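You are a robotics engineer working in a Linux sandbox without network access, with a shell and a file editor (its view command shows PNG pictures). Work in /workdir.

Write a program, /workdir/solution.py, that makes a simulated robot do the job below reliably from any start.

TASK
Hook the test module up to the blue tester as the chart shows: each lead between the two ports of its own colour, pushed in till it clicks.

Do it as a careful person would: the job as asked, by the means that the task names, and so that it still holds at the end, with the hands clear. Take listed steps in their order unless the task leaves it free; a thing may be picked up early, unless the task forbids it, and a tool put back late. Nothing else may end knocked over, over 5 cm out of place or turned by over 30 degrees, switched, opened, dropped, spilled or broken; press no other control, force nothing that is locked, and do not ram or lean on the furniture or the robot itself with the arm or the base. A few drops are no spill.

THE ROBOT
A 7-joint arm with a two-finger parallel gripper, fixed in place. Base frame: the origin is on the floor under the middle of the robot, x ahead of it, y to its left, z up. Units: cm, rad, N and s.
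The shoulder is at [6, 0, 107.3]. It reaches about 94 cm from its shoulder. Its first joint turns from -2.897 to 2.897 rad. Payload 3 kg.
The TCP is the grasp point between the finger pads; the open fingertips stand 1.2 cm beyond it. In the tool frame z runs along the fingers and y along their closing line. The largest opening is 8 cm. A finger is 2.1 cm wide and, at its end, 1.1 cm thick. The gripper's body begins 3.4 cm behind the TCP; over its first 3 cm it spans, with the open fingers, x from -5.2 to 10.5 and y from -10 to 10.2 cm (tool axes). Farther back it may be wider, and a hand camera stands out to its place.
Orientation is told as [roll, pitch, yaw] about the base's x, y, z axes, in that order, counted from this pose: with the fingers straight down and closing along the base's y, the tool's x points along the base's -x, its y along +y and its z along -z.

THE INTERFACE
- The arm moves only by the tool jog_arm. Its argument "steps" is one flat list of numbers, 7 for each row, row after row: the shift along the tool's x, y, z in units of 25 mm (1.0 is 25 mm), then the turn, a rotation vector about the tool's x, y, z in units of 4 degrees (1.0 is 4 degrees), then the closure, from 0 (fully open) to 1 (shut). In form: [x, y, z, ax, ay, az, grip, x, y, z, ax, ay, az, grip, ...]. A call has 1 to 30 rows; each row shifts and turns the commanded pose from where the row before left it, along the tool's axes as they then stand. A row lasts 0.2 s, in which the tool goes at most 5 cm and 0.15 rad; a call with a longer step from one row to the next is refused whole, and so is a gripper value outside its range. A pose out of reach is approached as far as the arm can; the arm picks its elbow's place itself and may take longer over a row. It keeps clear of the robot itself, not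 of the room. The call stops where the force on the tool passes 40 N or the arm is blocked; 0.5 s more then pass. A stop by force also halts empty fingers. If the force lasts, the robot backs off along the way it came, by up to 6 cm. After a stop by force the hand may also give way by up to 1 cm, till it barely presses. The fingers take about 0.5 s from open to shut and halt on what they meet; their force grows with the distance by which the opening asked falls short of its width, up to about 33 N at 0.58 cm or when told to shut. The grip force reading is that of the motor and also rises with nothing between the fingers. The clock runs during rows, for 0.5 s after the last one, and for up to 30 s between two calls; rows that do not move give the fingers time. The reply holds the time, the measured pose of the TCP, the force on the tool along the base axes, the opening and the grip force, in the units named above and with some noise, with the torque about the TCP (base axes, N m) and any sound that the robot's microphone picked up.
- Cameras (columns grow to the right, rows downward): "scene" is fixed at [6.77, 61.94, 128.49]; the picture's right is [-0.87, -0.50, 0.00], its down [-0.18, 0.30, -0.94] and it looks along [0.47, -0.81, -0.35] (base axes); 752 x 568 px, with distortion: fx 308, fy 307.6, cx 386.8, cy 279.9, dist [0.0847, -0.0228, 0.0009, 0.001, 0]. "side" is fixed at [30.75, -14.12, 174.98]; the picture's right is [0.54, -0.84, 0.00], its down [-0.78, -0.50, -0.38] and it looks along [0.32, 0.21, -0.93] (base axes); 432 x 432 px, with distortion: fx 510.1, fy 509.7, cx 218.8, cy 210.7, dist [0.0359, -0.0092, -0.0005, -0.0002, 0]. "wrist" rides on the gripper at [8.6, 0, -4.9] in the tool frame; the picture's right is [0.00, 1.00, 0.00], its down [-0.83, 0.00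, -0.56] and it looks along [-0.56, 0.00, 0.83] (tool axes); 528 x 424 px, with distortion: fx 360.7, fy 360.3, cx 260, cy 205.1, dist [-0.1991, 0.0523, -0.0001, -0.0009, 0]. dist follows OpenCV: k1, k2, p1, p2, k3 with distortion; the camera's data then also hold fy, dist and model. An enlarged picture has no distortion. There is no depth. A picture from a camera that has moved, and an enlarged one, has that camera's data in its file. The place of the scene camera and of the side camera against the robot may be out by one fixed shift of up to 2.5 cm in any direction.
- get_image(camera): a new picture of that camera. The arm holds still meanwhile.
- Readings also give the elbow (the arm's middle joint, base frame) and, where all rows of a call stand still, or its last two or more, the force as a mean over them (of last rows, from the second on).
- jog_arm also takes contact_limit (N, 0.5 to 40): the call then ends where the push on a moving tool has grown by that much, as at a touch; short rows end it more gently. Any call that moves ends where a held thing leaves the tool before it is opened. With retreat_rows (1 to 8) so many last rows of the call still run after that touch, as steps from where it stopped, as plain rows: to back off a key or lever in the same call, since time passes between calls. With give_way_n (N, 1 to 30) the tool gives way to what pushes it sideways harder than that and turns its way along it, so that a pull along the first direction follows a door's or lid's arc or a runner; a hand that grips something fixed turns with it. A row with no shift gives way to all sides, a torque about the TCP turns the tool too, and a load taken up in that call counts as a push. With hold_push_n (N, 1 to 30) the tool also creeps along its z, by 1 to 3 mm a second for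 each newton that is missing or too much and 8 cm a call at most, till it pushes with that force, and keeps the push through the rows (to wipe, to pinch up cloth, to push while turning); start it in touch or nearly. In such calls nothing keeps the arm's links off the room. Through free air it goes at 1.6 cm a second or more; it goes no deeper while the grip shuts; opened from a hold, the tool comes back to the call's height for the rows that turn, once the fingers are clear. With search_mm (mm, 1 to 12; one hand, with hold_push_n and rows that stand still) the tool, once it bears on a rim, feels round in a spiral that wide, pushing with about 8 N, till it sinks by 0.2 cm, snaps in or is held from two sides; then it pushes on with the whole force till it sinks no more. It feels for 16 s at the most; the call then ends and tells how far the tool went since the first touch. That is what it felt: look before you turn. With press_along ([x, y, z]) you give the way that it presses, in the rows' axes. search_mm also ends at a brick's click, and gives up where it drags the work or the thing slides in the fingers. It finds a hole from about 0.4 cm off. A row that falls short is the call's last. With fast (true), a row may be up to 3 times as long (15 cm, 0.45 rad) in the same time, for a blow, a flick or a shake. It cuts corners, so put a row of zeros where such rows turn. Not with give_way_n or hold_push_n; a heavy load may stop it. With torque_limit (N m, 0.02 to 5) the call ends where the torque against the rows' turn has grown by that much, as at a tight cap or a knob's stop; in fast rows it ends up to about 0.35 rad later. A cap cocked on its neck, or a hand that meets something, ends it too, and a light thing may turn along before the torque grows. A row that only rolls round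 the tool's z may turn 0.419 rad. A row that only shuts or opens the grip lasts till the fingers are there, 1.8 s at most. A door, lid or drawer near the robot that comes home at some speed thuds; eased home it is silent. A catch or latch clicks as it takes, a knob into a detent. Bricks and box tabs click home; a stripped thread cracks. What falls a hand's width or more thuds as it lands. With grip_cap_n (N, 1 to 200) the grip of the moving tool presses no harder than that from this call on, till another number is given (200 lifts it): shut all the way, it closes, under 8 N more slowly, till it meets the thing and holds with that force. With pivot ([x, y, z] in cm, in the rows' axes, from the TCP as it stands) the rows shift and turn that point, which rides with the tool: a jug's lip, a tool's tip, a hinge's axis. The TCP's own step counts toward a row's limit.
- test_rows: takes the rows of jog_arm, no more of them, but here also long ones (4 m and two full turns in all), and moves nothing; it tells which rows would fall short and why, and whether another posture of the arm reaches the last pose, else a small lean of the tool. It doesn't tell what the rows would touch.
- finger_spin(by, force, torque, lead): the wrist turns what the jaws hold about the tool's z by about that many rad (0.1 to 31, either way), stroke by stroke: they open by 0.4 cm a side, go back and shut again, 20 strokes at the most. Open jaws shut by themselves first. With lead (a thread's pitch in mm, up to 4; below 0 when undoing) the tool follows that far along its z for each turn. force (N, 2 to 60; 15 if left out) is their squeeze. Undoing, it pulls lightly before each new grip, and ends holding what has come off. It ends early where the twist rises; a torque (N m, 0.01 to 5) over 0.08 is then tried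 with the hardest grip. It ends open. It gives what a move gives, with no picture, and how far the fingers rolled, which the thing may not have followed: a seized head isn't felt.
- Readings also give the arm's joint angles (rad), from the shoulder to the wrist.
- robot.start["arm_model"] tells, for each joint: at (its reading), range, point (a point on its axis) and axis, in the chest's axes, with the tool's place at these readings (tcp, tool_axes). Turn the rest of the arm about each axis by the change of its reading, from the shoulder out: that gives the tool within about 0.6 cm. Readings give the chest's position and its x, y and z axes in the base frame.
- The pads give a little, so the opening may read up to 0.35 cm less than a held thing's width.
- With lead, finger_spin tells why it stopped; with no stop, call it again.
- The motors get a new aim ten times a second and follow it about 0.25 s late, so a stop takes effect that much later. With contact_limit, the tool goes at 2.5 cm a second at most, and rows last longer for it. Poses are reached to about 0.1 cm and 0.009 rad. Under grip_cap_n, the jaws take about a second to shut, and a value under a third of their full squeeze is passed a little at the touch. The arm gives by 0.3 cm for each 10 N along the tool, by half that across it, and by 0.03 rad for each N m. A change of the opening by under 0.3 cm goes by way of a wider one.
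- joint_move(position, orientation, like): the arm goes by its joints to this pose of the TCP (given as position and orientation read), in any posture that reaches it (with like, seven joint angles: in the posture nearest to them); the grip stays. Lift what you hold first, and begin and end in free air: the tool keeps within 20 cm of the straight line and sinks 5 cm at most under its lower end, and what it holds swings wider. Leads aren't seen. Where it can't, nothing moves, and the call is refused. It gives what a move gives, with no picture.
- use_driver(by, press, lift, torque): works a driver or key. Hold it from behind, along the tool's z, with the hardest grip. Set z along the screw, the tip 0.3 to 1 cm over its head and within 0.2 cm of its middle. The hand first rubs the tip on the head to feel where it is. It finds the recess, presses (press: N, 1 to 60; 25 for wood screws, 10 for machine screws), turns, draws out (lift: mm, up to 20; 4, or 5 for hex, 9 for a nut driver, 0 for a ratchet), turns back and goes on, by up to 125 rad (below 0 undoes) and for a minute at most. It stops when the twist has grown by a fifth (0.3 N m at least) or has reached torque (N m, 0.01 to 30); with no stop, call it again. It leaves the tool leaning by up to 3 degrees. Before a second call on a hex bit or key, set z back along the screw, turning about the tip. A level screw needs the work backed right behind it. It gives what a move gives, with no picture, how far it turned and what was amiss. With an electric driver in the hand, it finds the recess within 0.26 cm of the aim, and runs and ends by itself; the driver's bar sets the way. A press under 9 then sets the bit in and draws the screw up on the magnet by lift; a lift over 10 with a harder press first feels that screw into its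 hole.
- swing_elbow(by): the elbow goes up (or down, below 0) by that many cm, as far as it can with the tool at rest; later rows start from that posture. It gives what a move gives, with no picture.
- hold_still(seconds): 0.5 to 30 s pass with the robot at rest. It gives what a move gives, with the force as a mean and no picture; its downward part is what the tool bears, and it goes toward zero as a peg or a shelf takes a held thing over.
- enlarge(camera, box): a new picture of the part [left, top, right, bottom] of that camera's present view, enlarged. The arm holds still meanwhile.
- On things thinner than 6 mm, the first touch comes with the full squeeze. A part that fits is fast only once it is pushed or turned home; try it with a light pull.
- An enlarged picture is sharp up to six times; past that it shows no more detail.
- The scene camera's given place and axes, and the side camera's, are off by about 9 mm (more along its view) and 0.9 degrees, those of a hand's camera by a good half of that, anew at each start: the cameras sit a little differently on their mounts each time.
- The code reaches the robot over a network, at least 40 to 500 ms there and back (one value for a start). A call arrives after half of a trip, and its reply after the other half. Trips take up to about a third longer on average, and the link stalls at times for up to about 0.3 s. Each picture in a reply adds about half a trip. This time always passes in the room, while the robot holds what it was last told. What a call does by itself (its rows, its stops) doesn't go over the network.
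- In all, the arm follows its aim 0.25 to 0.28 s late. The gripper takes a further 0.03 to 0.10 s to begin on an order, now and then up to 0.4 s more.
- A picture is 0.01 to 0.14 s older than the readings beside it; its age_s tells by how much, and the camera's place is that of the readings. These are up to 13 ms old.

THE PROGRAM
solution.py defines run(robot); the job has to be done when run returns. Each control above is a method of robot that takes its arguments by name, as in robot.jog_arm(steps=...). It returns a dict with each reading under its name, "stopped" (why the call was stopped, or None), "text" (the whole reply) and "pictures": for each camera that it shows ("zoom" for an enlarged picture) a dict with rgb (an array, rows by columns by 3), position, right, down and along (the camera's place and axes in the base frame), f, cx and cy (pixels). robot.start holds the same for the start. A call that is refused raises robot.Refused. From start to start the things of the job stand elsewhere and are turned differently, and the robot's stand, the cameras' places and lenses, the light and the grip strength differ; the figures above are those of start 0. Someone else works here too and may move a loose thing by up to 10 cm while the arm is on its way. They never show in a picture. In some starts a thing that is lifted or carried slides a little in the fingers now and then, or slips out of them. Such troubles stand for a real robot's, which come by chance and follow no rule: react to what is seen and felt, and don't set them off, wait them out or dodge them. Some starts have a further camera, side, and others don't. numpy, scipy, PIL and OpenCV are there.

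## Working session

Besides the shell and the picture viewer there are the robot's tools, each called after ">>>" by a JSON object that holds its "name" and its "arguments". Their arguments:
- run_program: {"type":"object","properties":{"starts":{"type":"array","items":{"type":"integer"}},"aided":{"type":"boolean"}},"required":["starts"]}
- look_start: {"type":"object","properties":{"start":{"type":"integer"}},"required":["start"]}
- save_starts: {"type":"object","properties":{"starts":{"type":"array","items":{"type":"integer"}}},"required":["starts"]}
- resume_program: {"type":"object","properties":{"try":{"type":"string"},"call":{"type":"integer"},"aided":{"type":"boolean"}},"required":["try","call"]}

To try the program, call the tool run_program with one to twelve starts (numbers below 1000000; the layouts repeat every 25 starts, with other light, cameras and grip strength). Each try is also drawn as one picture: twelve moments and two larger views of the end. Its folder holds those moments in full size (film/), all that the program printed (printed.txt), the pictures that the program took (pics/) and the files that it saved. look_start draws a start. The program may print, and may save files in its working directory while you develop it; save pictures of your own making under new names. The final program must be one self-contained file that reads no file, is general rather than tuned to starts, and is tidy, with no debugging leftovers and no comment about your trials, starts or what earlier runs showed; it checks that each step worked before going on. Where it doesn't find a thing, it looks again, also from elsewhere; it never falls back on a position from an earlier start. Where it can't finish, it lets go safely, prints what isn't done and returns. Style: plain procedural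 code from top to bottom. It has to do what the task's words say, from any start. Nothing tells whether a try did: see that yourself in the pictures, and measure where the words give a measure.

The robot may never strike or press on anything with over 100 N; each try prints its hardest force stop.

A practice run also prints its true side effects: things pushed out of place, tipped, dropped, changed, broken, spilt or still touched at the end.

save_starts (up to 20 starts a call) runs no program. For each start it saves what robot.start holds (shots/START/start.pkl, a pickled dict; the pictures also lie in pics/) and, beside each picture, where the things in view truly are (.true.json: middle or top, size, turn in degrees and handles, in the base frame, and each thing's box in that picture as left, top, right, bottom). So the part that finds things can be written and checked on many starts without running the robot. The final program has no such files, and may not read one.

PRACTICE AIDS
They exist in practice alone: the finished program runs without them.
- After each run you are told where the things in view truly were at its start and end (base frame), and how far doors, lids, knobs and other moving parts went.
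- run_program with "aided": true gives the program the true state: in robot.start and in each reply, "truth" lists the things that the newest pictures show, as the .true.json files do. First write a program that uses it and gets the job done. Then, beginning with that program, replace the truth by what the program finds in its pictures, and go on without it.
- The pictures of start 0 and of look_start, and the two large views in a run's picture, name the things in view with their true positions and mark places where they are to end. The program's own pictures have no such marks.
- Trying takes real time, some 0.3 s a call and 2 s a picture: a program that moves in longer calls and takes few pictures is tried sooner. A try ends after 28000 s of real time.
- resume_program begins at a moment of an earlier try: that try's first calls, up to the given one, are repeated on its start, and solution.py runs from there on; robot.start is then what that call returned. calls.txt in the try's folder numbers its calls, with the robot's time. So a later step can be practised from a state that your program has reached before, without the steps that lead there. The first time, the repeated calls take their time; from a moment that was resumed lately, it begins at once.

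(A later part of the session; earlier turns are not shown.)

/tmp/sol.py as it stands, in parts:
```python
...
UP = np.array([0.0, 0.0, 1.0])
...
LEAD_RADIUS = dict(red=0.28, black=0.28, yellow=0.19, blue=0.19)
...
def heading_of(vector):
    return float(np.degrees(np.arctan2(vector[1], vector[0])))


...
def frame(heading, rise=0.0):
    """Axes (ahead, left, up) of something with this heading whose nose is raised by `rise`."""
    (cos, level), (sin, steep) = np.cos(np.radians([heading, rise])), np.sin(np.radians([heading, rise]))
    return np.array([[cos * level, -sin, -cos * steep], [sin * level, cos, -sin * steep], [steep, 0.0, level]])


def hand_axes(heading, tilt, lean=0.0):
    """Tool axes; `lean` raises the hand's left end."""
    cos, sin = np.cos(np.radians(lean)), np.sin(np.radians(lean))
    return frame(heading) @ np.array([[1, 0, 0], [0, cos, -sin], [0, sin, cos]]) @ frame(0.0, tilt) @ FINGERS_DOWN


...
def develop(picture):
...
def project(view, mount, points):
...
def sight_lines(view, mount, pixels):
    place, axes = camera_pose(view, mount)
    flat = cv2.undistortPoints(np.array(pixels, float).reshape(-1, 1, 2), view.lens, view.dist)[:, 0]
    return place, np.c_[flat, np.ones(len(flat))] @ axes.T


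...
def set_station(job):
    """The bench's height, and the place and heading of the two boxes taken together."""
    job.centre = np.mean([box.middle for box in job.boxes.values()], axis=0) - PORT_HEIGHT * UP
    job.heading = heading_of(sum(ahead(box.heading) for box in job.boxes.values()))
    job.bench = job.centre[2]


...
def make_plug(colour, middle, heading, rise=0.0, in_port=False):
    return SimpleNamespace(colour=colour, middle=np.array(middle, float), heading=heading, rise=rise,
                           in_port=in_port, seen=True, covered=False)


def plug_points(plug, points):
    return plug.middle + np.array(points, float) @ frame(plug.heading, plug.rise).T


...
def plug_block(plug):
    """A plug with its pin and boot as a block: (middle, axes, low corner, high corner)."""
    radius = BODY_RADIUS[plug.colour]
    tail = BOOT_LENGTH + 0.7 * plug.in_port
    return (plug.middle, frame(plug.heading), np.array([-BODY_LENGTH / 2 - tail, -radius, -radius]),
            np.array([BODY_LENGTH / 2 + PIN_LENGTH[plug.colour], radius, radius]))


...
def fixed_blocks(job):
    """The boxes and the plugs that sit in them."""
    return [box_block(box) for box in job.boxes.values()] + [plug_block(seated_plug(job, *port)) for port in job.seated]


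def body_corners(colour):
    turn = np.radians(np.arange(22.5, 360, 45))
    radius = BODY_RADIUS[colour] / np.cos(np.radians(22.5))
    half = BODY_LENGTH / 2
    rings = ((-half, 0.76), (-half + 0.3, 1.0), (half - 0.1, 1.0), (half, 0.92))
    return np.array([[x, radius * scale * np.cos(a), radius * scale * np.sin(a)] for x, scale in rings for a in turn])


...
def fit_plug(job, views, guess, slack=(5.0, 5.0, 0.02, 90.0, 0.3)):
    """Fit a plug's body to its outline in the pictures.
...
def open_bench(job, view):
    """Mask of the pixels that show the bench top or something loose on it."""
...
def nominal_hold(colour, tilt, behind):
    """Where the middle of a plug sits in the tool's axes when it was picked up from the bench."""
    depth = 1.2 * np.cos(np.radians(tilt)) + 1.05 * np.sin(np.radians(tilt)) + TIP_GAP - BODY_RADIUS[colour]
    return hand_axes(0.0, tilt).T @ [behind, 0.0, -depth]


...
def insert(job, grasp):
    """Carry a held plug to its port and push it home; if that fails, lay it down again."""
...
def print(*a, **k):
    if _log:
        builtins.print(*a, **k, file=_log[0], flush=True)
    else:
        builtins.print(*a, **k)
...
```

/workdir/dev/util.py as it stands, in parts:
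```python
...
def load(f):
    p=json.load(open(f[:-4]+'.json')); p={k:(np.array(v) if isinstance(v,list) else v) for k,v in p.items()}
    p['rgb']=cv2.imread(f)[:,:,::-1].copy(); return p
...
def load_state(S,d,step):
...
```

View /tmp/m.png

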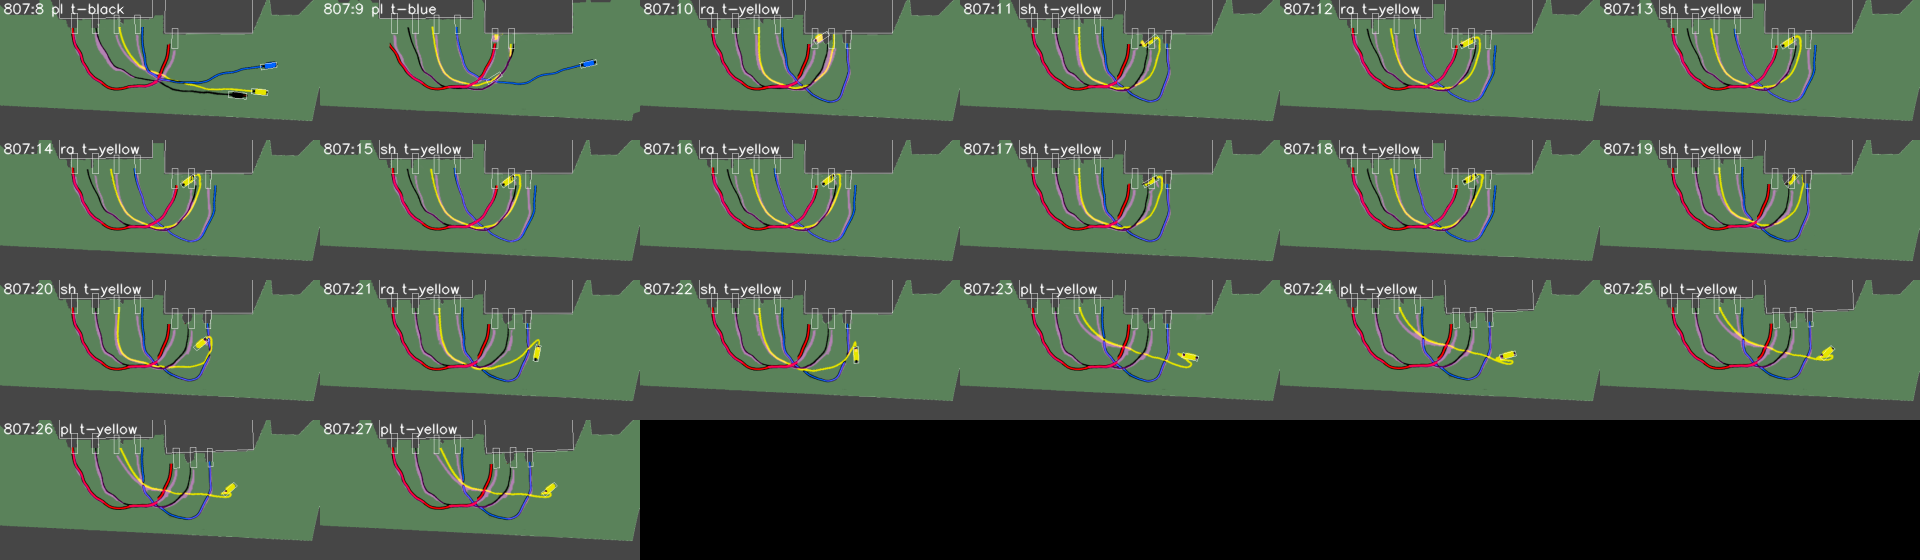

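```bash
cd /workdir; ls runs/028_start807/pics | wc -l; ls runs/028_start807/pics | head -4; grep -n 'get_image' runs/028_start807/calls.txt | awk '{print}' | sed -n '1,3p'; grep 'get_image' runs/028_start807/calls.txt | awk '{print NR, $0}' | cut -c1-60 | awk '$3>=500 || $4>=500' | sed -n '1,110p' | tr '\n' ';'
```

```text
430
000_scene.json
000_scene.png
000_side.json
000_side.png
3:3 3.1 s get_image
6:6 7.2 s get_image
9:9 11.1 s get_image
1 3 3.1 s get_image;2 6 7.2 s get_image;3 9 11.1 s get_image;4 12 14.8 s get_image;5 15 19.5 s get_image;6 18 23.3 s get_image;7 22 29.1 s get_image;8 25 33.0 s get_image;9 28 37.8 s get_image;10 31 41.8 s get_image;11 35 51.1 s get_image;12 38 55.2 s get_image;13 51 79.5 s get_image;14 54 83.4 s get_image;15 68 120.0 s get_image;16 71 123.8 s get_image;17 76 133.7 s get_image;18 79 138.1 s get_image;19 85 148.1 s get_image;20 97 176.0 s get_image;21 100 180.4 s get_image;22 105 190.3 s get_image;23 108 194.8 s get_image;24 115 206.7 s get_image;25 133 238.5 s get_image;26 136 242.6 s get_image;27 141 253.7 s get_image;28 144 258.2 s get_image;29 153 271.4 s get_image;30 172 306.3 s get_image;31 175 310.2 s get_image;32 180 319.6 s get_image;33 183 324.1 s get_image;34 192 337.0 s get_image;35 210 371.7 s get_image;36 213 376.0 s get_image;37 218 388.0 s get_image;38 221 392.4 s get_image;39 235 419.5 s get_image;40 238 423.4 s get_image;41 243 434.4 s get_image;42 246 438.8 s get_image;43 255 451.6 s get_image;44 280 490.8 s get_image;45 283 494.8 s get_image;46 288 504.9 s get_image;47 291 509.4 s get_image;48 300 522.5 s get_image;49 317 556.2 s get_image;50 320 560.1 s get_image;51 324 565.4 s get_image;52 327 569.9 s get_image;53 330 574.4 s get_image;54 334 581.5 s get_image;55 337 585.7 s get_image;56 342 596.0 s get_image;57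 345 600.5 s get_image;58 354 613.2 s get_image;59 366 649.2 s get_image;60 369 653.8 s get_image;61 382 680.7 s get_image;62 385 684.7 s get_image;63 393 703.3 s get_image;64 396 707.2 s get_image;65 400 712.3 s get_image;66 411 735.8 s get_image;67 414 739.9 s get_image;68 418 745.2 s get_image;69 431 769.8 s get_image;70 434 773.9 s get_image;71 438 779.2 s get_image;72 448 799.1 s get_image;73 451 803.8 s get_image;74 455 810.3 s get_image;75 467 839.6 s get_image;76 470 843.6 s get_image;77 474 848.9 s get_image;78 487 874.8 s get_image;79 490 879.4 s get_image;80 501 907.5 s get_image;81 504 912.2 s get_image;82 508 918.9 s get_image;83 520 943.9 s get_image;84 523 948.5 s get_image;85 542 990.2 s get_image;86 545 994.3 s get_image;87 561 1034.4 s get_image;88 564 1039.1 s get_image;89 576 1063.6 s get_image;90 579 1068.2 s get_image;91 584 1079.0 s get_image;92 587 1083.4 s get_image;93 602 1110.5 s get_image;94 605 1114.6 s get_image;95 610 1124.1 s get_image;96 613 1128.5 s get_image;97 621 1140.5 s get_image;98 656 1209.3 s get_image;99 660 1214.0 s get_image;100 663 1218.0 s get_image;101 668 1228.3 s get_image;102 671 1232.7 s get_image;103 677 1242.7 s get_image;104 695 1297.7 s get_image;105 699 1302.4 s get_image;106 702 1306.4 s get_image;107 707 1319.9 s get_image;108 710 1324.4 s get_image;109 717 1335.3 s get_image;110 727 1363.8 s get_image;
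```

```bash
cd /workdir; ls runs/028_start807/pics | sed -n '1,16p' | tr '\n' ' '; grep 'get_image' runs/028_start807/calls.txt | awk '{print NR":"$2}' | sed -n '110,165p' | tr '\n' ' '; cat > /tmp/sheet.py <<'E'
import sys,cv2,glob,numpy as np
run=sys.argv[1]; ns=[int(a) for a in sys.argv[2].split(',')]
fs=sorted(glob.glob(f'/workdir/runs/{run}/pics/*_wrist.png'))
ims=[]
for n in ns:
    im=cv2.imread(fs[n]); cv2.putText(im,f'{n} '+fs[n].split('/')[-1][:4],(4,20),0,0.7,(255,255,255),2); ims.append(im)
while len(ims)%3: ims.append(ims[0]*0)
cv2.imwrite('/tmp/m.png',np.vstack([np.hstack(ims[i:i+3]) for i in range(0,len(ims),3)]))
E
python /tmp/sheet.py 028_start807 47,48,96,97,102,103,108,109,113
```

```text
000_scene.json 000_scene.png 000_side.json 000_side.png 000_wrist.json 000_wrist.png 003_wrist.json 003_wrist.png 007_wrist.json 007_wrist.png 011_wrist.json 011_wrist.png 014_wrist.json 014_wrist.png 018_wrist.json 018_wrist.png 110:1363.8 111:1368.4 112:1381.3 113:1385.7 114:1394.7 115:1399.5 116:1411.8 117:1416.4 118:1425.0 119:1429.8 120:1442.5 121:1447.1 122:1456.2 123:1460.8 124:1473.4 125:1477.9 126:1487.2 127:1491.2 128:1503.0 129:1507.5 130:1515.9 131:1520.1 132:1541.2 133:1545.9 134:1556.3 135:1564.1 136:1568.1 137:1577.5 138:1582.0 139:1605.6 140:1609.7 141:1619.5 142:1624.0 143:1632.7 144:1637.3 145:1662.5 146:1667.2 147:1678.1 148:1682.5 149:1691.5 150:1696.1 151:1706.9 152:1711.4 153:1736.6 154:1740.5 155:1764.4 156:1768.7 157:1779.3 158:1787.8 159:1791.9 160:1803.3 161:1807.8 162:1831.1 163:1835.3 164:1859.6 165:1864.2 
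```

View /tmp/m.png

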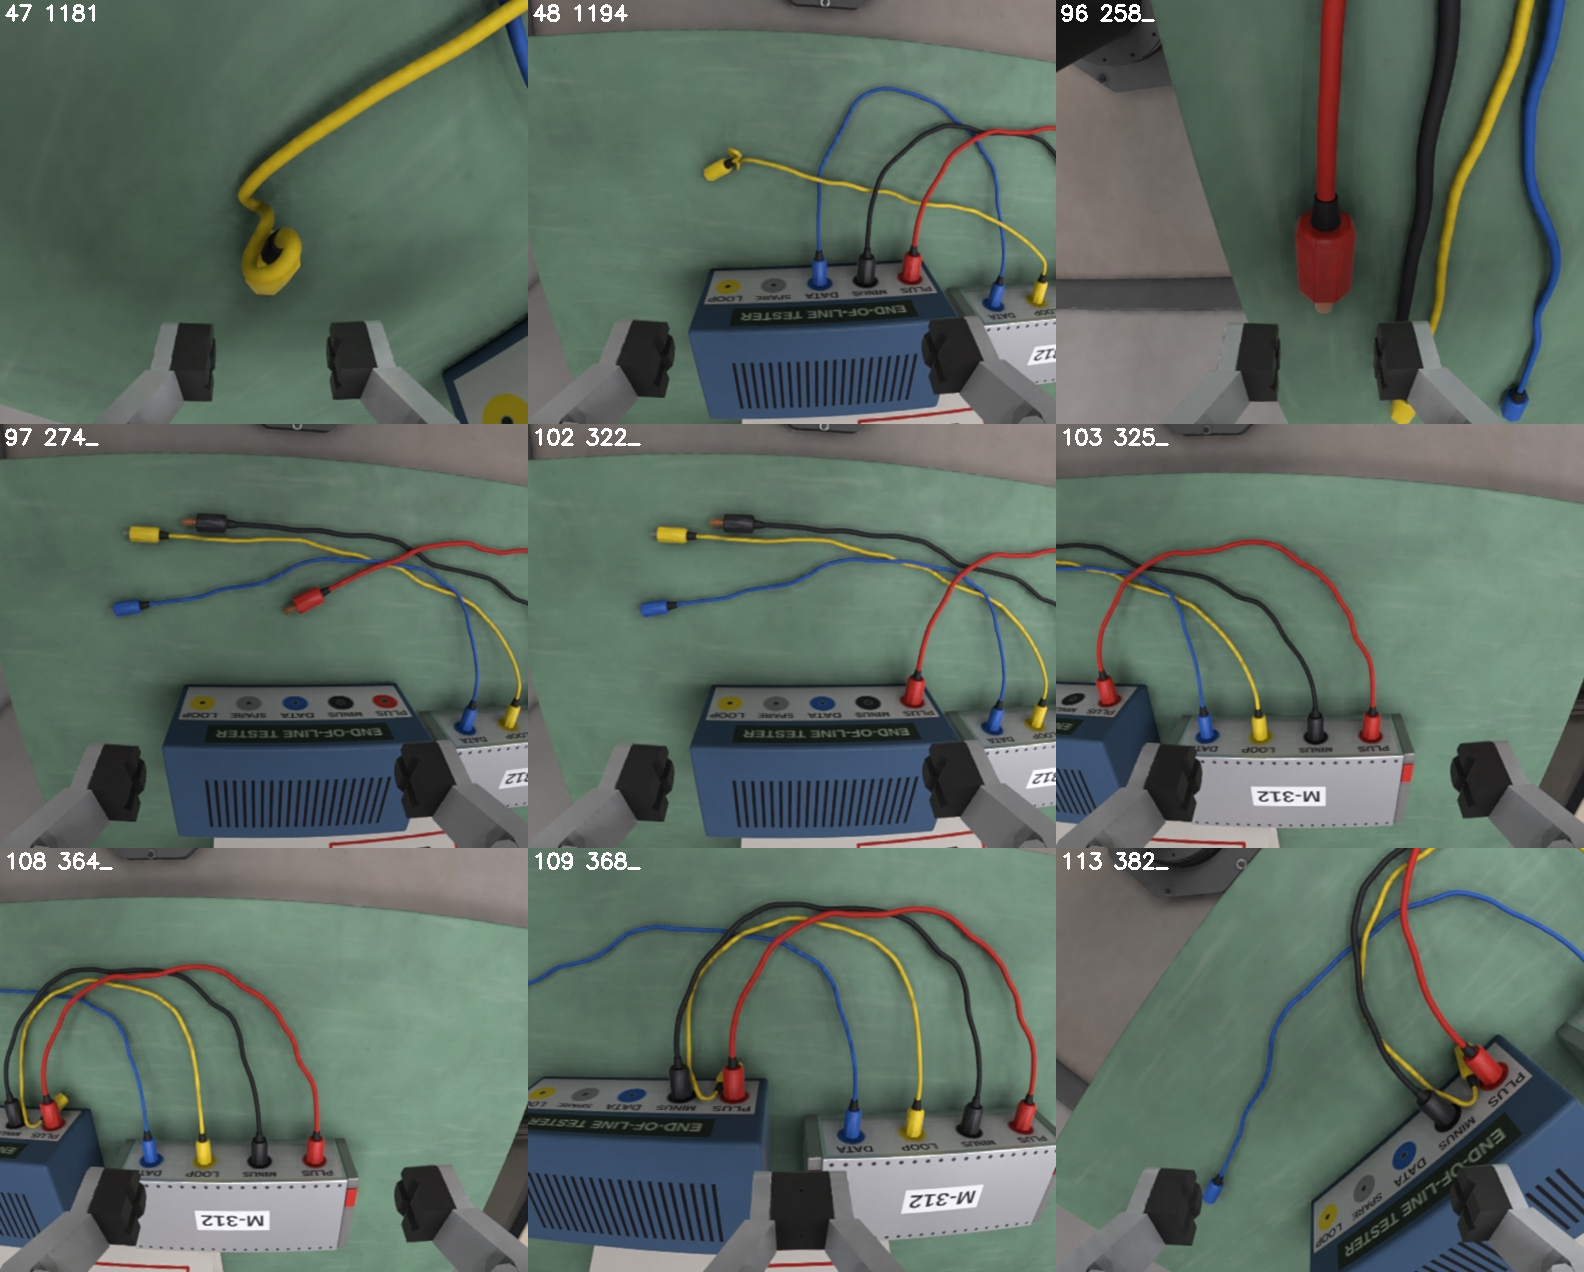

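```bash
cd /workdir; sed -i "s/fs=sorted(glob.glob(\(.*\)))/fs=sorted(glob.glob(\1),key=lambda f:int(f.split('\/')[-1].split('_')[0]))/" /tmp/sheet.py; python /tmp/sheet.py 028_start807 46,47,48,96,97,102,103,109,113
```

```text
(no output)
```

View /tmp/m.png

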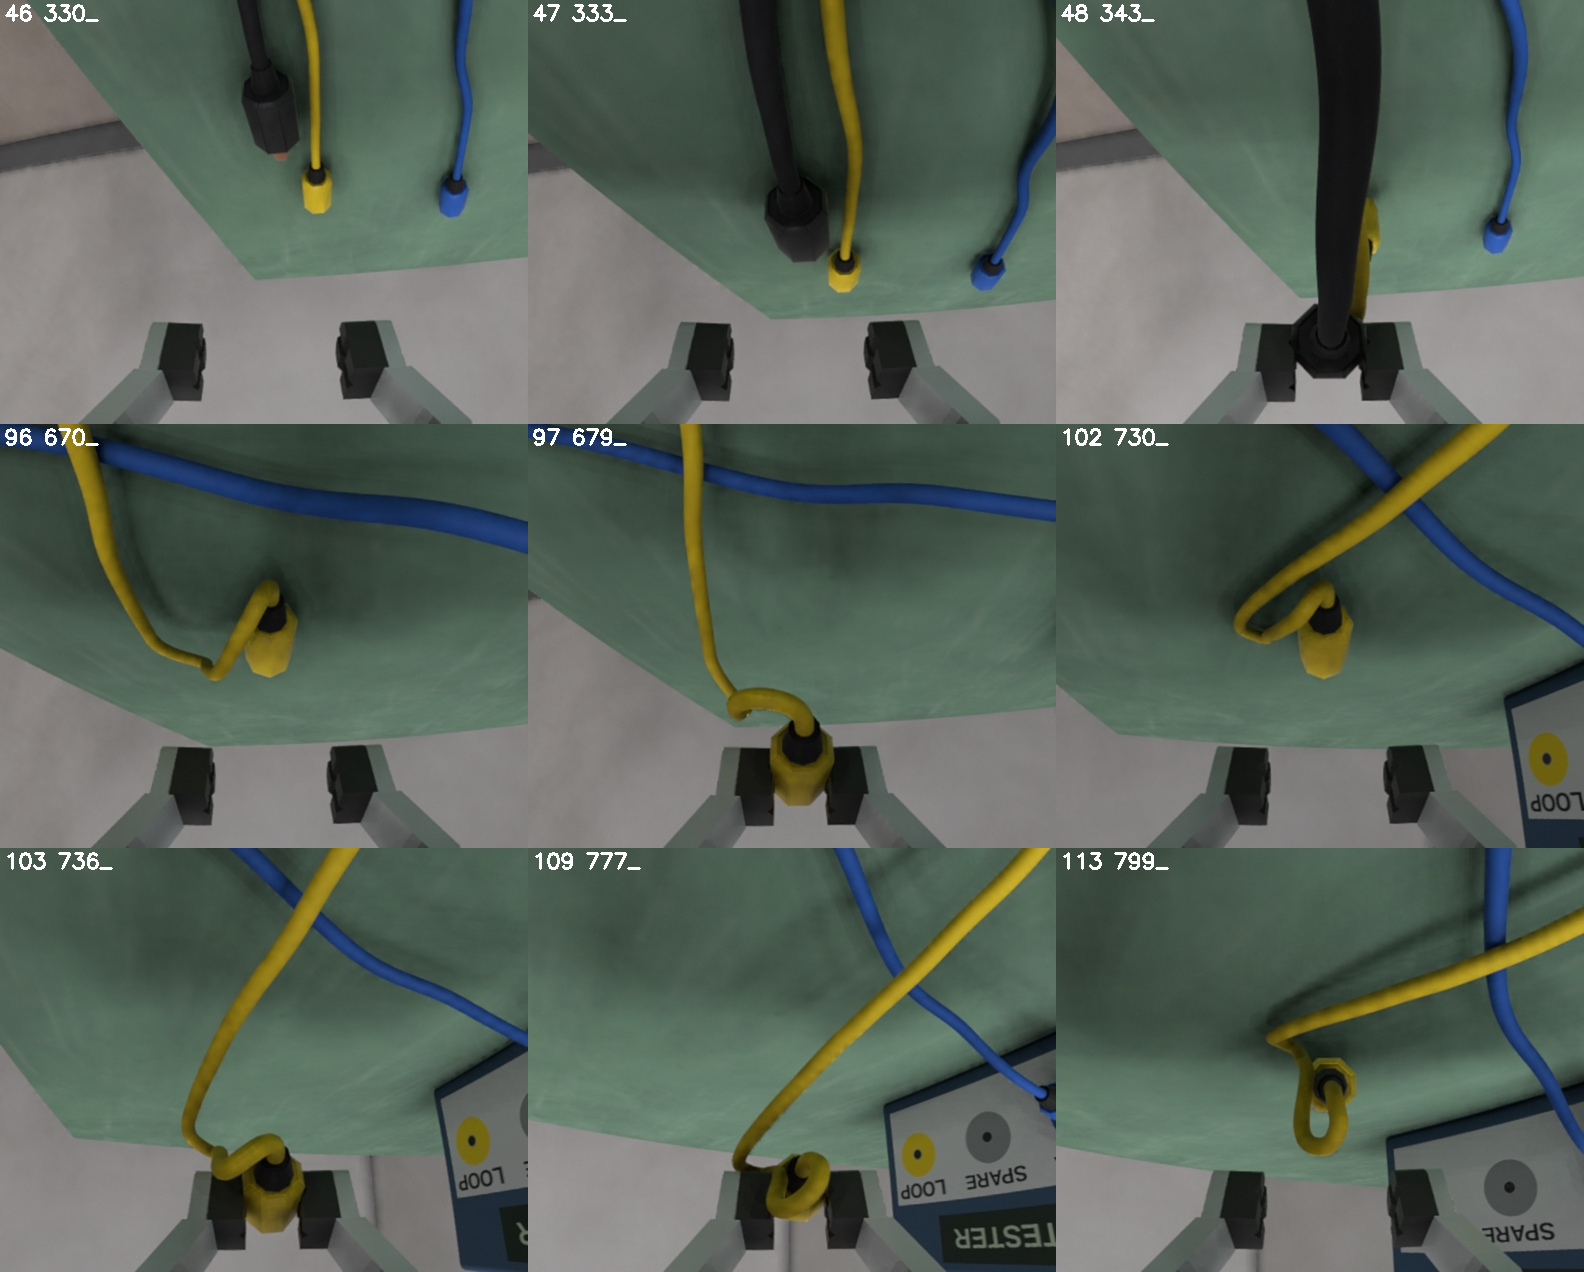

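```bash
cd /workdir; cat /tmp/g.py; cat runs/028_start807/pics/670_wrist.json | head -c 700; echo; grep -c 'PUT BACK' runs/0{19,20,21,23,27,28}_*/log.txt | grep -v ':0'; grep -h 'passenger?' runs/0{19,20,21,23,27,28}_*/log.txt | awk '{print $3}' | sort -n | tr '\n' ' '; echo; grep -h 'look q' runs/0{27,28}_*/log.txt | awk '{print substr($2,2,3)}' | sort | uniq -c | tr '\n' ' '
```

```text
import sys,time; sys.path.insert(0,'dev'); sys.path.insert(0,'/tmp')
from util import *; import sol as S; from sol import *
ims=[]
L=[a.split(':') for a in sys.argv[1:]]
for d,step in L:
    d='runs/'+d.replace('-','_start'); job=load_state(S,d,int(step)); t=time.time()
    m=next_move(job); im=S.drawmap(job); H,W=job.map['red'].shape
    px=lambda p:(lambda a:(int(W-1-a[0]-60),int(H-1-a[1]-30)))(map_cells(job,p))
    if m:
        a,g=m; print(d[5:],step,a.__name__,g.plug.port,f'{time.time()-t:.1f}s',end=' ')
        ps=[(g.position,g.axes)] if hasattr(g,'position') else []
        if hasattr(g,'grip'): print(g.grip.part,round(g.grip.behind),g.grip.turn,g.grip.tilt,g.opening,end='')
        print()
        if a is shift:
            r=plan_rest(job,g); ps.append((r.position,r.axes)); h=heading_of(r.axes@g.axes.T@ahead(g.heading)); m0=r.position+g.grip.behind*ahead(h); cv2.arrowedLine(im,px(m0-2.8*ahead(h)),px(m0+2.8*ahead(h)),(255,0,255),3,tipLength=.3)

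        ps+=getattr(g,'poses',[])[::2]
        for k,(p,ax) in enumerate(ps):
            cv2.line(im,px(p-10*ax[:,1]),px(p+10*ax[:,1]),(255,255,0) if k==0 else (200,200,200),1); cv2.line(im,px(p),px(p+8*ax[:,0]),(255,255,0) if k==0 else (200,200,200),1)
        cv2.putText(im,a.__name__,(5,60),0,.8,(255,255,255),2)
    im=cv2.resize(im[:320,30:730],None,fx=.8,fy=.8,interpolation=cv2.INTER_AREA); cv2.putText(im,d[5:]+' '+step+' '+(a.__name__ if m else ''),(5,20),0,.6,(255,255,255),1); ims.append(im)
while len(ims)%3: ims.append(ims[0]*0)
cv2.imwrite('/tmp/m.png',np.vstack([np.hstack(ims[j:j+3]) for j in range(0,len(ims),3)]))
{"position": [38.19, 34.69, 79.97], "right": [0.8249, 0.5653, 0.0021], "down": [0.2442, -0.3595, 0.9006], "along": [0.5099, -0.7424, -0.4346], "f": 360.7, "cx": 260.0, "cy": 205.1, "fy": 360.3, "dist": [-0.1991, 0.0523, -0.0001, -0.0009, 0], "model": "radial", "age_s": 0.044}
runs/023_start605/log.txt:1
runs/027_start701/log.txt:1
2 2 3 3 4 15 19 20 25 28 51 
      6 0.2       5 0.3       6 0.4      10 0.5       9 0.6      27 0.7      89 0.8     121 0.9     359 1.0 
```

```bash
cd /workdir; cat dev/util.py | head -50; cat > /tmp/v.py <<'E'
import sys,time,glob,json,re; sys.path.insert(0,'/workdir/dev'); sys.path.insert(0,'/tmp')
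from util import *; import sol as S; from sol import *
def pics(d): return sorted(glob.glob(f'{d}/pics/*_wrist.png'),key=lambda f:int(f.split('/')[-1].split('_')[0]))
def times(d): return [0.0]+[float(l.split()[1]) for l in open(d+'/calls.txt') if 'get_image' in l]
def loadview(f,opening=2.0):
    p=json.load(open(f[:-3]+'json')); p['rgb']=cv2.imread(f)[...,::-1]; v=develop(p); v.raw=p['rgb']
    a=np.radians(34.0); C=np.array([[0,1,0],[-np.cos(a),0,-np.sin(a)],[-np.sin(a),0,np.cos(a)]]).T
    v.tool=v.axes@C.T; v.tcp=v.place-v.tool@[8.6,0,-4.9]; v.opening=opening; return v
def moves(d):
    out=[]
    for l in open(d+'/log.txt'):
        m=re.match(r'(\d+) (\w+) (\w+) (\w+) t ([\d.]+)',l)
        if m: out.append(SimpleNamespace(n=int(m[1]),action=m[2],port=(m[3],m[4]),t=float(m[5]),lines=[]))
        elif out: out[-1].lines.append(l)
    return out
def draw(job,v,plug,im,col=(255,0,255)):
    px=project(v,job.mount,plug_points(plug,body_corners(plug.colour))); cv2.polylines(im,[cv2.convexHull((px*16).astype(np.int32))],True,col,1,cv2.LINE_AA,4)
E
cat > /tmp/t1.py <<'E'
import sys; sys.path.insert(0,'/tmp')
from v import *
d='runs/028_start807'; fs=pics(d); ims=[]
for n,(a,b) in ((23,(95,96)),(24,(101,102)),(25,(107,108)),(26,(112,113)),(34,(141,142))):
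    job=load_state(S,d,n); p=job.plugs[0]; vs=[loadview(fs[a]),loadview(fs[b])]
    res=[]
    for r in (-50,-25,0,25):
        g=make_plug(p.colour,p.middle+UP*1.7*np.sin(np.radians(abs(r))),p.heading,r)
        f=fit_plug(job,vs,g,(2,2,1.0,20,20)); res.append(f)
        print(n,r,f'q{f.quality:.2f}',((f.middle-p.middle)@frame(p.heading)).round(2),round(f.heading-p.heading),round(f.rise))
    f=max(res,key=lambda f:f.quality)
    for v in vs:
        im=v.raw[...,::-1].copy(); draw(job,v,f,im); c=project(v,job.mount,f.middle).astype(int); ims.append(cv2.resize(im[max(c[1]-70,0):,c[0]-70:][:140,:140],(280,280)))
cv2.imwrite('/tmp/m.png',np.vstack([np.hstack(ims[0::2]),np.hstack(ims[1::2])]))
E
python /tmp/t1.py
```

```text
import json,pickle,glob,cv2,numpy as np
def load(f):
    p=json.load(open(f[:-4]+'.json')); p={k:(np.array(v) if isinstance(v,list) else v) for k,v in p.items()}
    p['rgb']=cv2.imread(f)[:,:,::-1].copy(); return p
def start(i): return pickle.load(open(f'/workdir/shots/{i}/start.pkl','rb'))
def loadview(S,job,f,opening=8.0):
    p=load(f); v=S.develop(p)
    A=np.stack([[0,1,0],[-.827,0,-.562],[-.562,0,.827]],1); v.tool=v.axes@A.T; v.tcp=v.place-v.tool@np.array([8.6,0,-4.9]); v.opening=opening; v.file=f
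    return v
def truth(i):
    th={}
    for f in glob.glob(f'/workdir/shots/{i%25}/pics/*true.json'):
        for t in json.load(open(f))['things']: th[(t['name'],tuple(t['centre']))]=t
    return list(th.values())
def drawmap(S,job,extra=()):
    m=job.map; im=np.zeros(m['red'].shape+(3,))
    for k,c in dict(bench=(90,130,90),red=(0,0,255),yellow=(0,230,230),blue=(255,100,0)).items(): im+=m[k][...,None]*np.array(c)
    im+=((m['seen']==0)*70)[...,None]; im+=m['black'][...,None]*np.array([120,0,120]); im=np.clip(im,0,255).astype(np.uint8)
    for p in job.plugs:
        a=S.map_cells(job,S.plug_points(p,[[-1.7,-1,0],[1.7,-1,0],[3,0,0],[1.7,1,0],[-1.7,1,0]])); cv2.polylines(im,[a.round().astype(np.int32)],True,(255,255,255),1)
        for q,h in S.trace_lead(job,p,25): cv2.circle(im,tuple(S.map_cells(job,q).round().astype(int)),1,(255,255,255),-1)
    return im[::-1,::-1].copy()
def load_state(S,d,step):
    import gzip,collections,types
    i=int(d.rstrip('/').split('start')[1]); job=S.new_job(types.SimpleNamespace(start=start(i%25)))
    st=pickle.load(gzip.open(f'{d}/state{step:02d}.pkl.gz')); job.mount=st['mount']; job.boxes=st['boxes']; job.seated=st['seated']; job.plugs=st['plugs']; S.set_station(job)
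    f=lambda m:{k:(v/255 if k!='seen' else v).astype(np.float32) for k,v in m.items()}
    job.map=f(st['map']); job.others_hanging=f(st['hang']); job.inland=st['inland'].astype(np.float32)
    job.others_lying={c:np.max([job.map[o] for o in S.COLOURS if o!=c],axis=0) for c in S.COLOURS}
    job.tries=collections.Counter({(getattr(S,k[0],None),)+k[1:]:v for k,v in st['tries'].items()})
    job.failed=st.get('failed',[])
    for q in job.plugs: q.seen=getattr(q,'seen',True)
    S.assign_boxes(job); S.size_up_plugs(job)
    return job
def pics(d):
    import os
    fs=sorted((f for f in glob.glob(d+'/pics/*_wrist.png') if not os.path.basename(f).startswith('000')),key=lambda f:int(os.path.basename(f).split('_')[0]))
    ts=[float(l.split()[1]) for l in open(d+'/calls.txt') if l.split()[3]=='get_image']
    assert len(fs)==len(ts),(len(fs),len(ts))
    return list(zip(ts,fs))
23 -50 q0.44 [ 0.97 -0.02 -0.63] -4 -58
23 -25 q0.47 [0.64 0.04 0.11] 1 -23
23 0 q0.81 [-0.05  0.03  0.03] 0 -1
23 25 q0.83 [-0.03  0.03 -0.01] 0 0
24 -50 q0.26 [-0.02  0.05  0.32] 11 -53
24 -25 q0.59 [0.75 0.09 0.06] 3 -23
24 0 q0.86 [ 0.15  0.1  -0.09] 0 0
24 25 q0.86 [ 0.14  0.1  -0.11] 0 2
25 -50 q0.60 [ 0.81  0.1  -0.21] -6 -50
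25 -25 q0.85 [-0.01  0.27  0.25] -12 -9
25 0 q0.85 [0.09 0.27 0.18] -13 -8
25 25 q0.85 [0.08 0.27 0.18] -13 -8
26 -50 q0.74 [-1.72 -0.01  1.78] 3 -41
26 -25 q0.69 [-0.12  0.02  0.59] 1 -25
26 0 q0.51 [-1.13 -0.01  0.63] 3 1
26 25 q0.36 [-0.34 -0.14  1.54] -6 21
34 -50 q0.59 [-1.69 -0.2   1.43] 1 -41
34 -25 q0.77 [-0.37 -0.11  0.62] 9 -18
34 0 q0.73 [-0.36 -0.11  0.62] 9 -18
34 25 q0.67 [-0.42 -0.11  0.64] 9 -17
```

View /tmp/m.png

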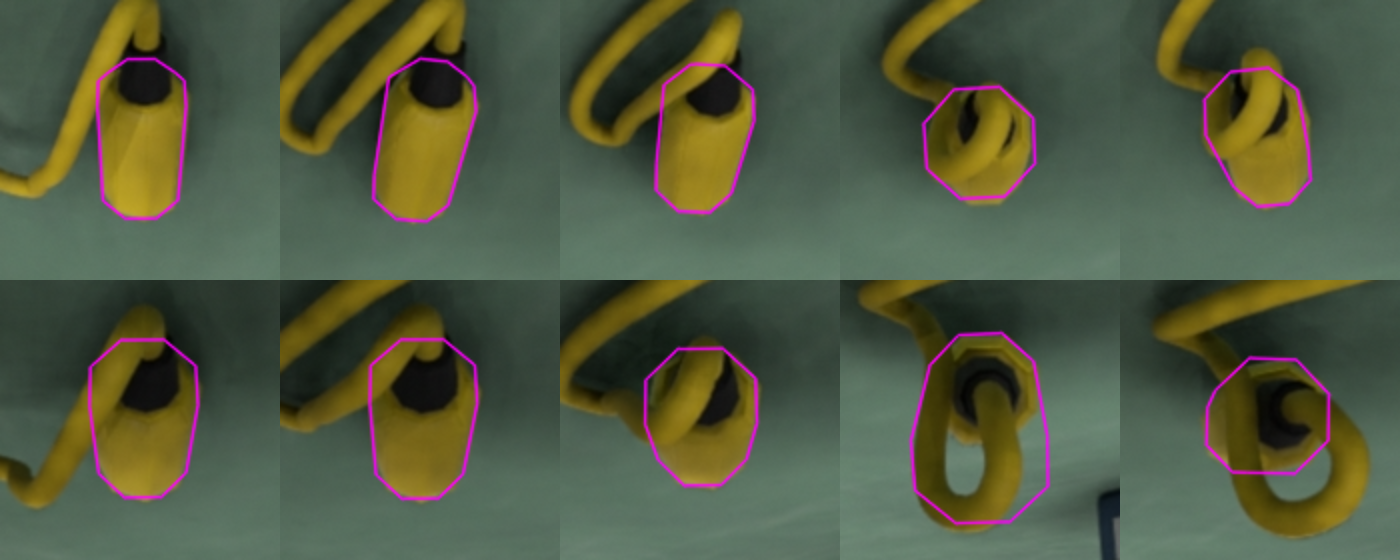

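```bash
cd /workdir; cat > /tmp/ih.py <<'E'
import sys; sys.path.insert(0,'/tmp')
from v import *
def inhand(d):
    """(move, file, expected plug) for the picture after each lift"""
    fs=pics(d); ts=times(d); ms=moves(d); out=[]
    for m,nx in zip(ms,ms[1:]+[None]):
        if m.action!='plug_in': continue
        g=[l for l in m.lines if l.startswith('  grip')]; c=[l for l in m.lines if l.startswith('  carry')]
        if not g or not c or ' True ' not in c[0]: continue
        k=[i for i,t in enumerate(ts) if t>m.t+1.5]
        if len(k)<3: continue
        i=k[2]; x=re.search(r'grip ([\d.]+) \[(.*?)\].* turn (-?\d+) tilt ([\d.]+)',g[0]); tilt=float(x[4])
        m.file=fs[i]; m.tilt=tilt; m.opening=float(x[1]); m.err=np.array(x[2].split(),float); m.before=fs[i-2:i]
        m.push=' '.join(l.strip() for l in m.lines if 'push' in l); m.d=d; out.append(m)
    return out
def expected(m,v):
    held=nominal_hold(m.port[1],m.tilt,0.8 if m.tilt>25 else 0.6)-hand_axes(0,m.tilt).T@(m.err*[1,0,1])
    return make_plug(m.port[1],v.tcp+v.tool@held,heading_of(v.tool[:,1])-90,np.degrees(np.arcsin(-v.tool[2,0]))-m.tilt)
def mount(d):
    import gzip; return SimpleNamespace(mount=pickle.load(gzip.open(d+'/state00.pkl.gz'))['mount'])
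if __name__=='__main__':
    ims=[]
    for a in sys.argv[1:]:
        d,_,ns=a.partition(':'); d='runs/'+d.replace('-','_start'); job=mount(d)
        for m in inhand(d):
            if ns and str(m.n) not in ns.split(','): continue
            v=loadview(m.file); im=np.clip(255*(v.raw[...,::-1]/255.)**0.7,0,255).astype(np.uint8).copy(); draw(job,v,expected(m,v),im)
            im=cv2.resize(im[250:410,185:345],(240,240)); cv2.putText(im,f'{d[-3:]}:{m.n} {m.tilt:.0f}',(2,14),0,.5,(255,255,255),1); ims.append(im)
    while len(ims)%8: ims.append(ims[0]*0)
    cv2.imwrite('/tmp/m.png',np.vstack([np.hstack(ims[i:i+8]) for i in range(0,len(ims),8)]))
E
python /tmp/ih.py 028-807 027-709 028-803
```

```text
(no output)
```

View /tmp/m.png

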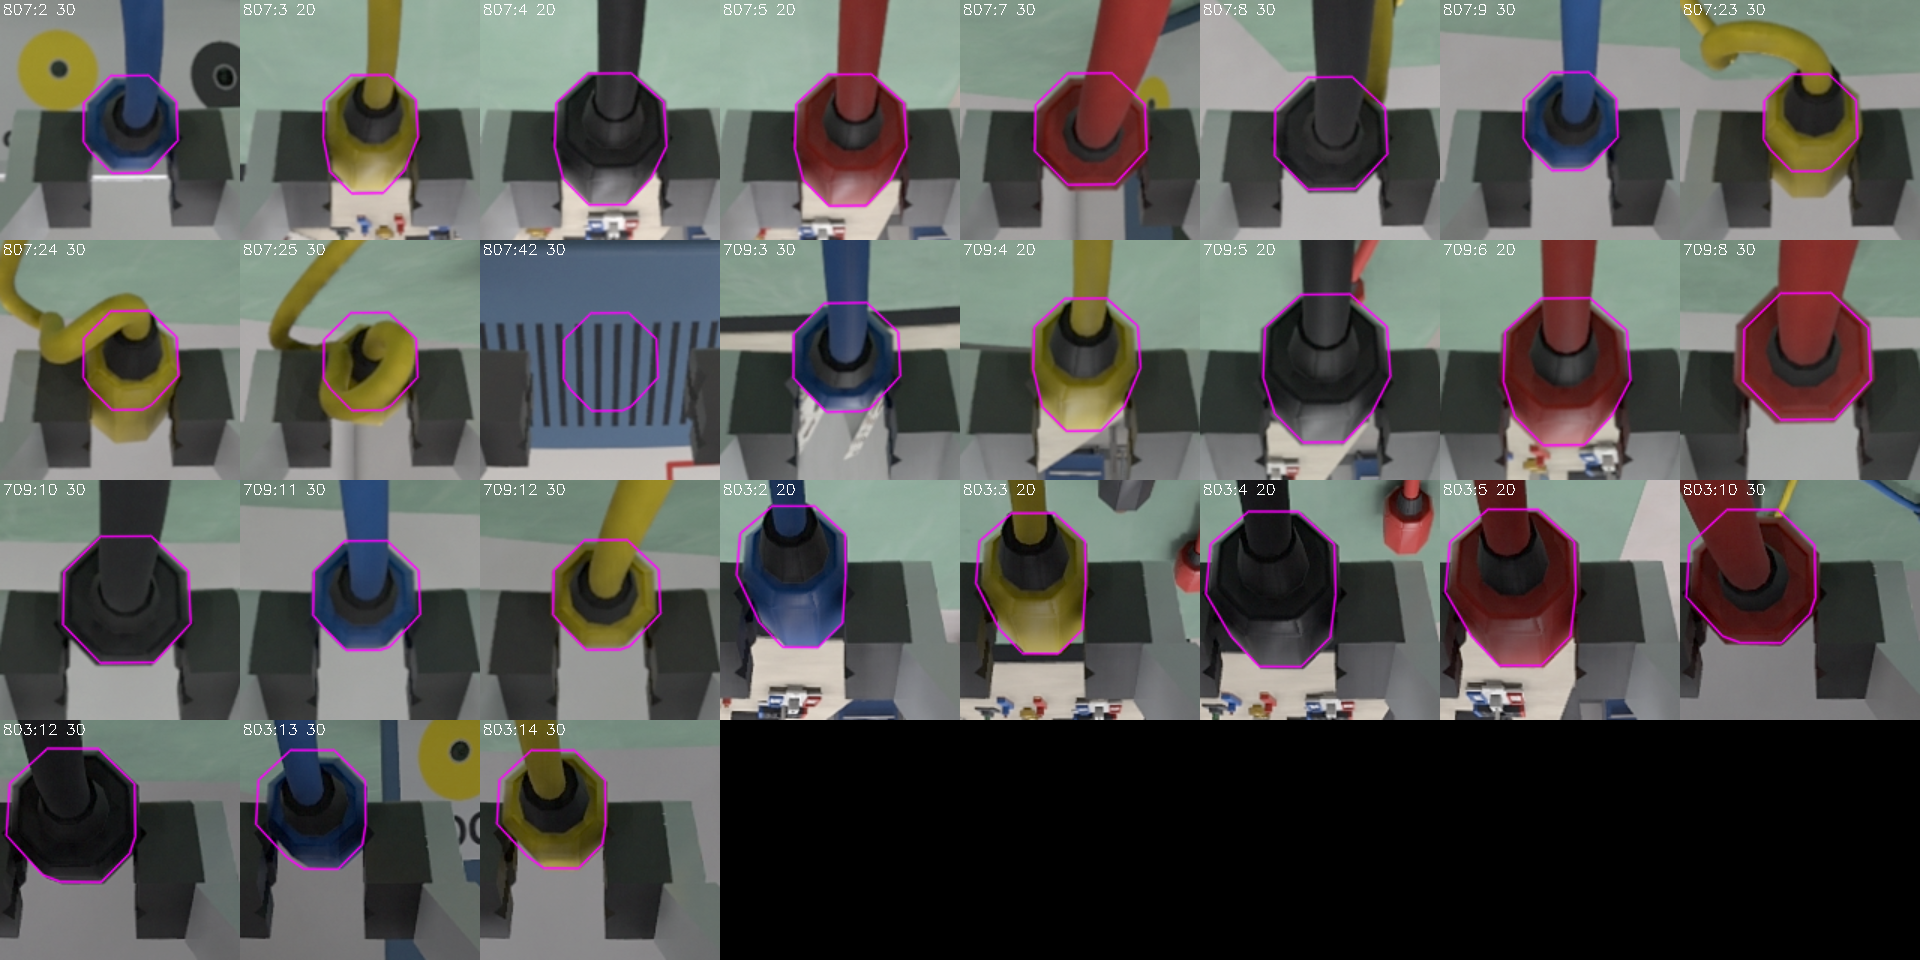

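```bash
cd /workdir; cat > /tmp/t2.py <<'E'
import sys,gzip,os; sys.path.insert(0,'/tmp')
from ih import *
from multiprocessing import Pool
def light(d,n):
    st=pickle.load(gzip.open(f'{d}/state{n:02d}.pkl.gz')); job=SimpleNamespace(mount=st['mount'],boxes=st['boxes'],seated=st['seated'],plugs=st['plugs']); set_station(job); return job
def behind_blocks(job,view):
    rows, columns = np.mgrid[0:424:2, 0:528:2]
    place, lines = sight_lines(view, job.mount, np.c_[columns.ravel(), rows.ravel()])
    hidden = lines[:, 2] > -0.1
    for middle, axes, low, high in fixed_blocks(job):
        start, way = (place - middle) @ axes, lines @ axes + 1e-9
        first, second = (low - 0.2 - start) / way, (high + 0.2 - start) / way
        enter, leave = np.minimum(first, second).max(1), np.maximum(first, second).min(1)
        hidden |= (enter < leave) & (leave > 0)
    return cv2.resize(hidden.reshape(rows.shape).astype(np.uint8), (528,424), interpolation=cv2.INTER_NEAREST)
def one(d):
    out=[]
    try: ms=inhand(d)
    except Exception as e: return out
    for m in ms:
        try: job=light(d,m.n)
        except Exception: continue
        view=loadview(m.file,m.opening); e=expected(m,view)
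        height,width=view.bench.shape; res={}
        for colour in {o.colour for o in job.plugs}-{e.colour}:
            window=np.zeros((height,width),np.uint8)
            tips=project(view,job.mount,view.tcp+view.tool@[1.05,0,1.2])
            window[int(tips[1])-60:int(tips[1])-3,int(tips[0])-75:int(tips[0])+75]=1
            window&=1-behind_blocks(job,view)
            if colour=='black':
                window&=open_bench(job,view)
                corners=1.1*np.array(list(itertools.product(*zip(*plug_block(e)[2:]))))
                cv2.fillConvexPoly(window,cv2.convexHull(project(view,job.mount,plug_points(e,corners)).astype(np.int32)),0)
            radius=cv2.distanceTransform(window*(view.maps[colour]>0.5),cv2.DIST_L2,5); rows=np.arange(height)
            place,lines=sight_lines(view,job.mount,np.c_[radius.argmax(1),rows]); depth=(place[2]-job.bench)/np.maximum(-lines[:,2],0.1)
            thick=(radius.max(1)>3.5)&(radius.max(1)*depth/view.lens[0,0]>1.6*LEAD_RADIUS[colour]); n0=thick.sum()
            for o in job.plugs:
                if o.port!=m.port: thick&=np.linalg.norm(np.cross(o.middle-place,lines),axis=1)>2.4*np.linalg.norm(lines,axis=1)
            if n0: out.append((int(thick.sum()),int(n0),colour,d,m.n,m.file,[l.strip() for l in m.lines if 'passenger' in l or 'PUT' in l],int(tips[1])))
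    return out+[('n',len(ms))]
if __name__=='__main__':
    ds=[d for d in sorted(glob.glob('runs/0[12]*_start*')) if int(d[5:8]) in (14,15,16,17,18,19,20,21,23,27,28) and os.path.exists(d+'/log.txt')]
    R=sum(Pool(6).map(one,ds),[]); print(len(ds),sum(r[1] for r in R if r[0]=='n')); R=sorted((r for r in R if r[0]!='n'),reverse=True)
    ims=[]
    for r in R[:24]:
        print(r[:3],r[3][5:],r[4],r[6],r[7]); im=cv2.resize(cv2.imread(r[5])[130:390,134:394],(240,240)); cv2.putText(im,f'{r[3][5:8]}-{r[3][-3:]}:{r[4]} {r[2]} {r[0]}',(2,14),0,.5,(255,255,255),1); ims.append(im)
    while len(ims)%8: ims.append(ims[0]*0)
    cv2.imwrite('/tmp/m.png',np.vstack([np.hstack(ims[i:i+8]) for i in range(0,len(ims),8)]))
E
nproc; time python /tmp/t2.py
```

```text
2
84 290
(39, 51, 'yellow') 028_start807 8 ['passenger? yellow 4 t522.3'] 316
(36, 51, 'blue') 027_start701 11 ['passenger? blue 51 t644.3', 'PUT BACK'] 314
(29, 29, 'black') 023_start605 13 ['passenger? black 15 t728.3'] 334
(14, 14, 'black') 028_start822 4 ['passenger? black 2 t200.4'] 312
(10, 10, 'black') 023_start615 0 [] 336
(9, 9, 'black') 028_start804 2 [] 331
(9, 9, 'black') 027_start715 0 [] 340
(2, 25, 'yellow') 027_start700 15 [] 309
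(1, 24, 'yellow') 028_start821 15 [] 317
(0, 29, 'yellow') 027_start701 10 [] 314
(0, 28, 'black') 028_start819 2 [] 322
(0, 27, 'black') 028_start803 3 [] 291
(0, 26, 'black') 027_start705 6 [] 321
(0, 25, 'black') 027_start711 4 [] 289
(0, 24, 'yellow') 023_start601 10 [] 299
(0, 23, 'yellow') 027_start712 1 [] 319
(0, 22, 'yellow') 023_start606 4 [] 313
(0, 21, 'yellow') 023_start616 13 [] 313
(0, 21, 'black') 028_start818 2 [] 325
(0, 20, 'yellow') 028_start817 9 [] 315
(0, 20, 'yellow') 028_start808 6 [] 299
(0, 20, 'yellow') 027_start705 6 [] 321
(0, 20, 'yellow') 023_start605 5 [] 334
(0, 20, 'red') 023_start601 8 [] 299
real	0m19.971s
user	0m37.652s
sys	0m0.980s
```

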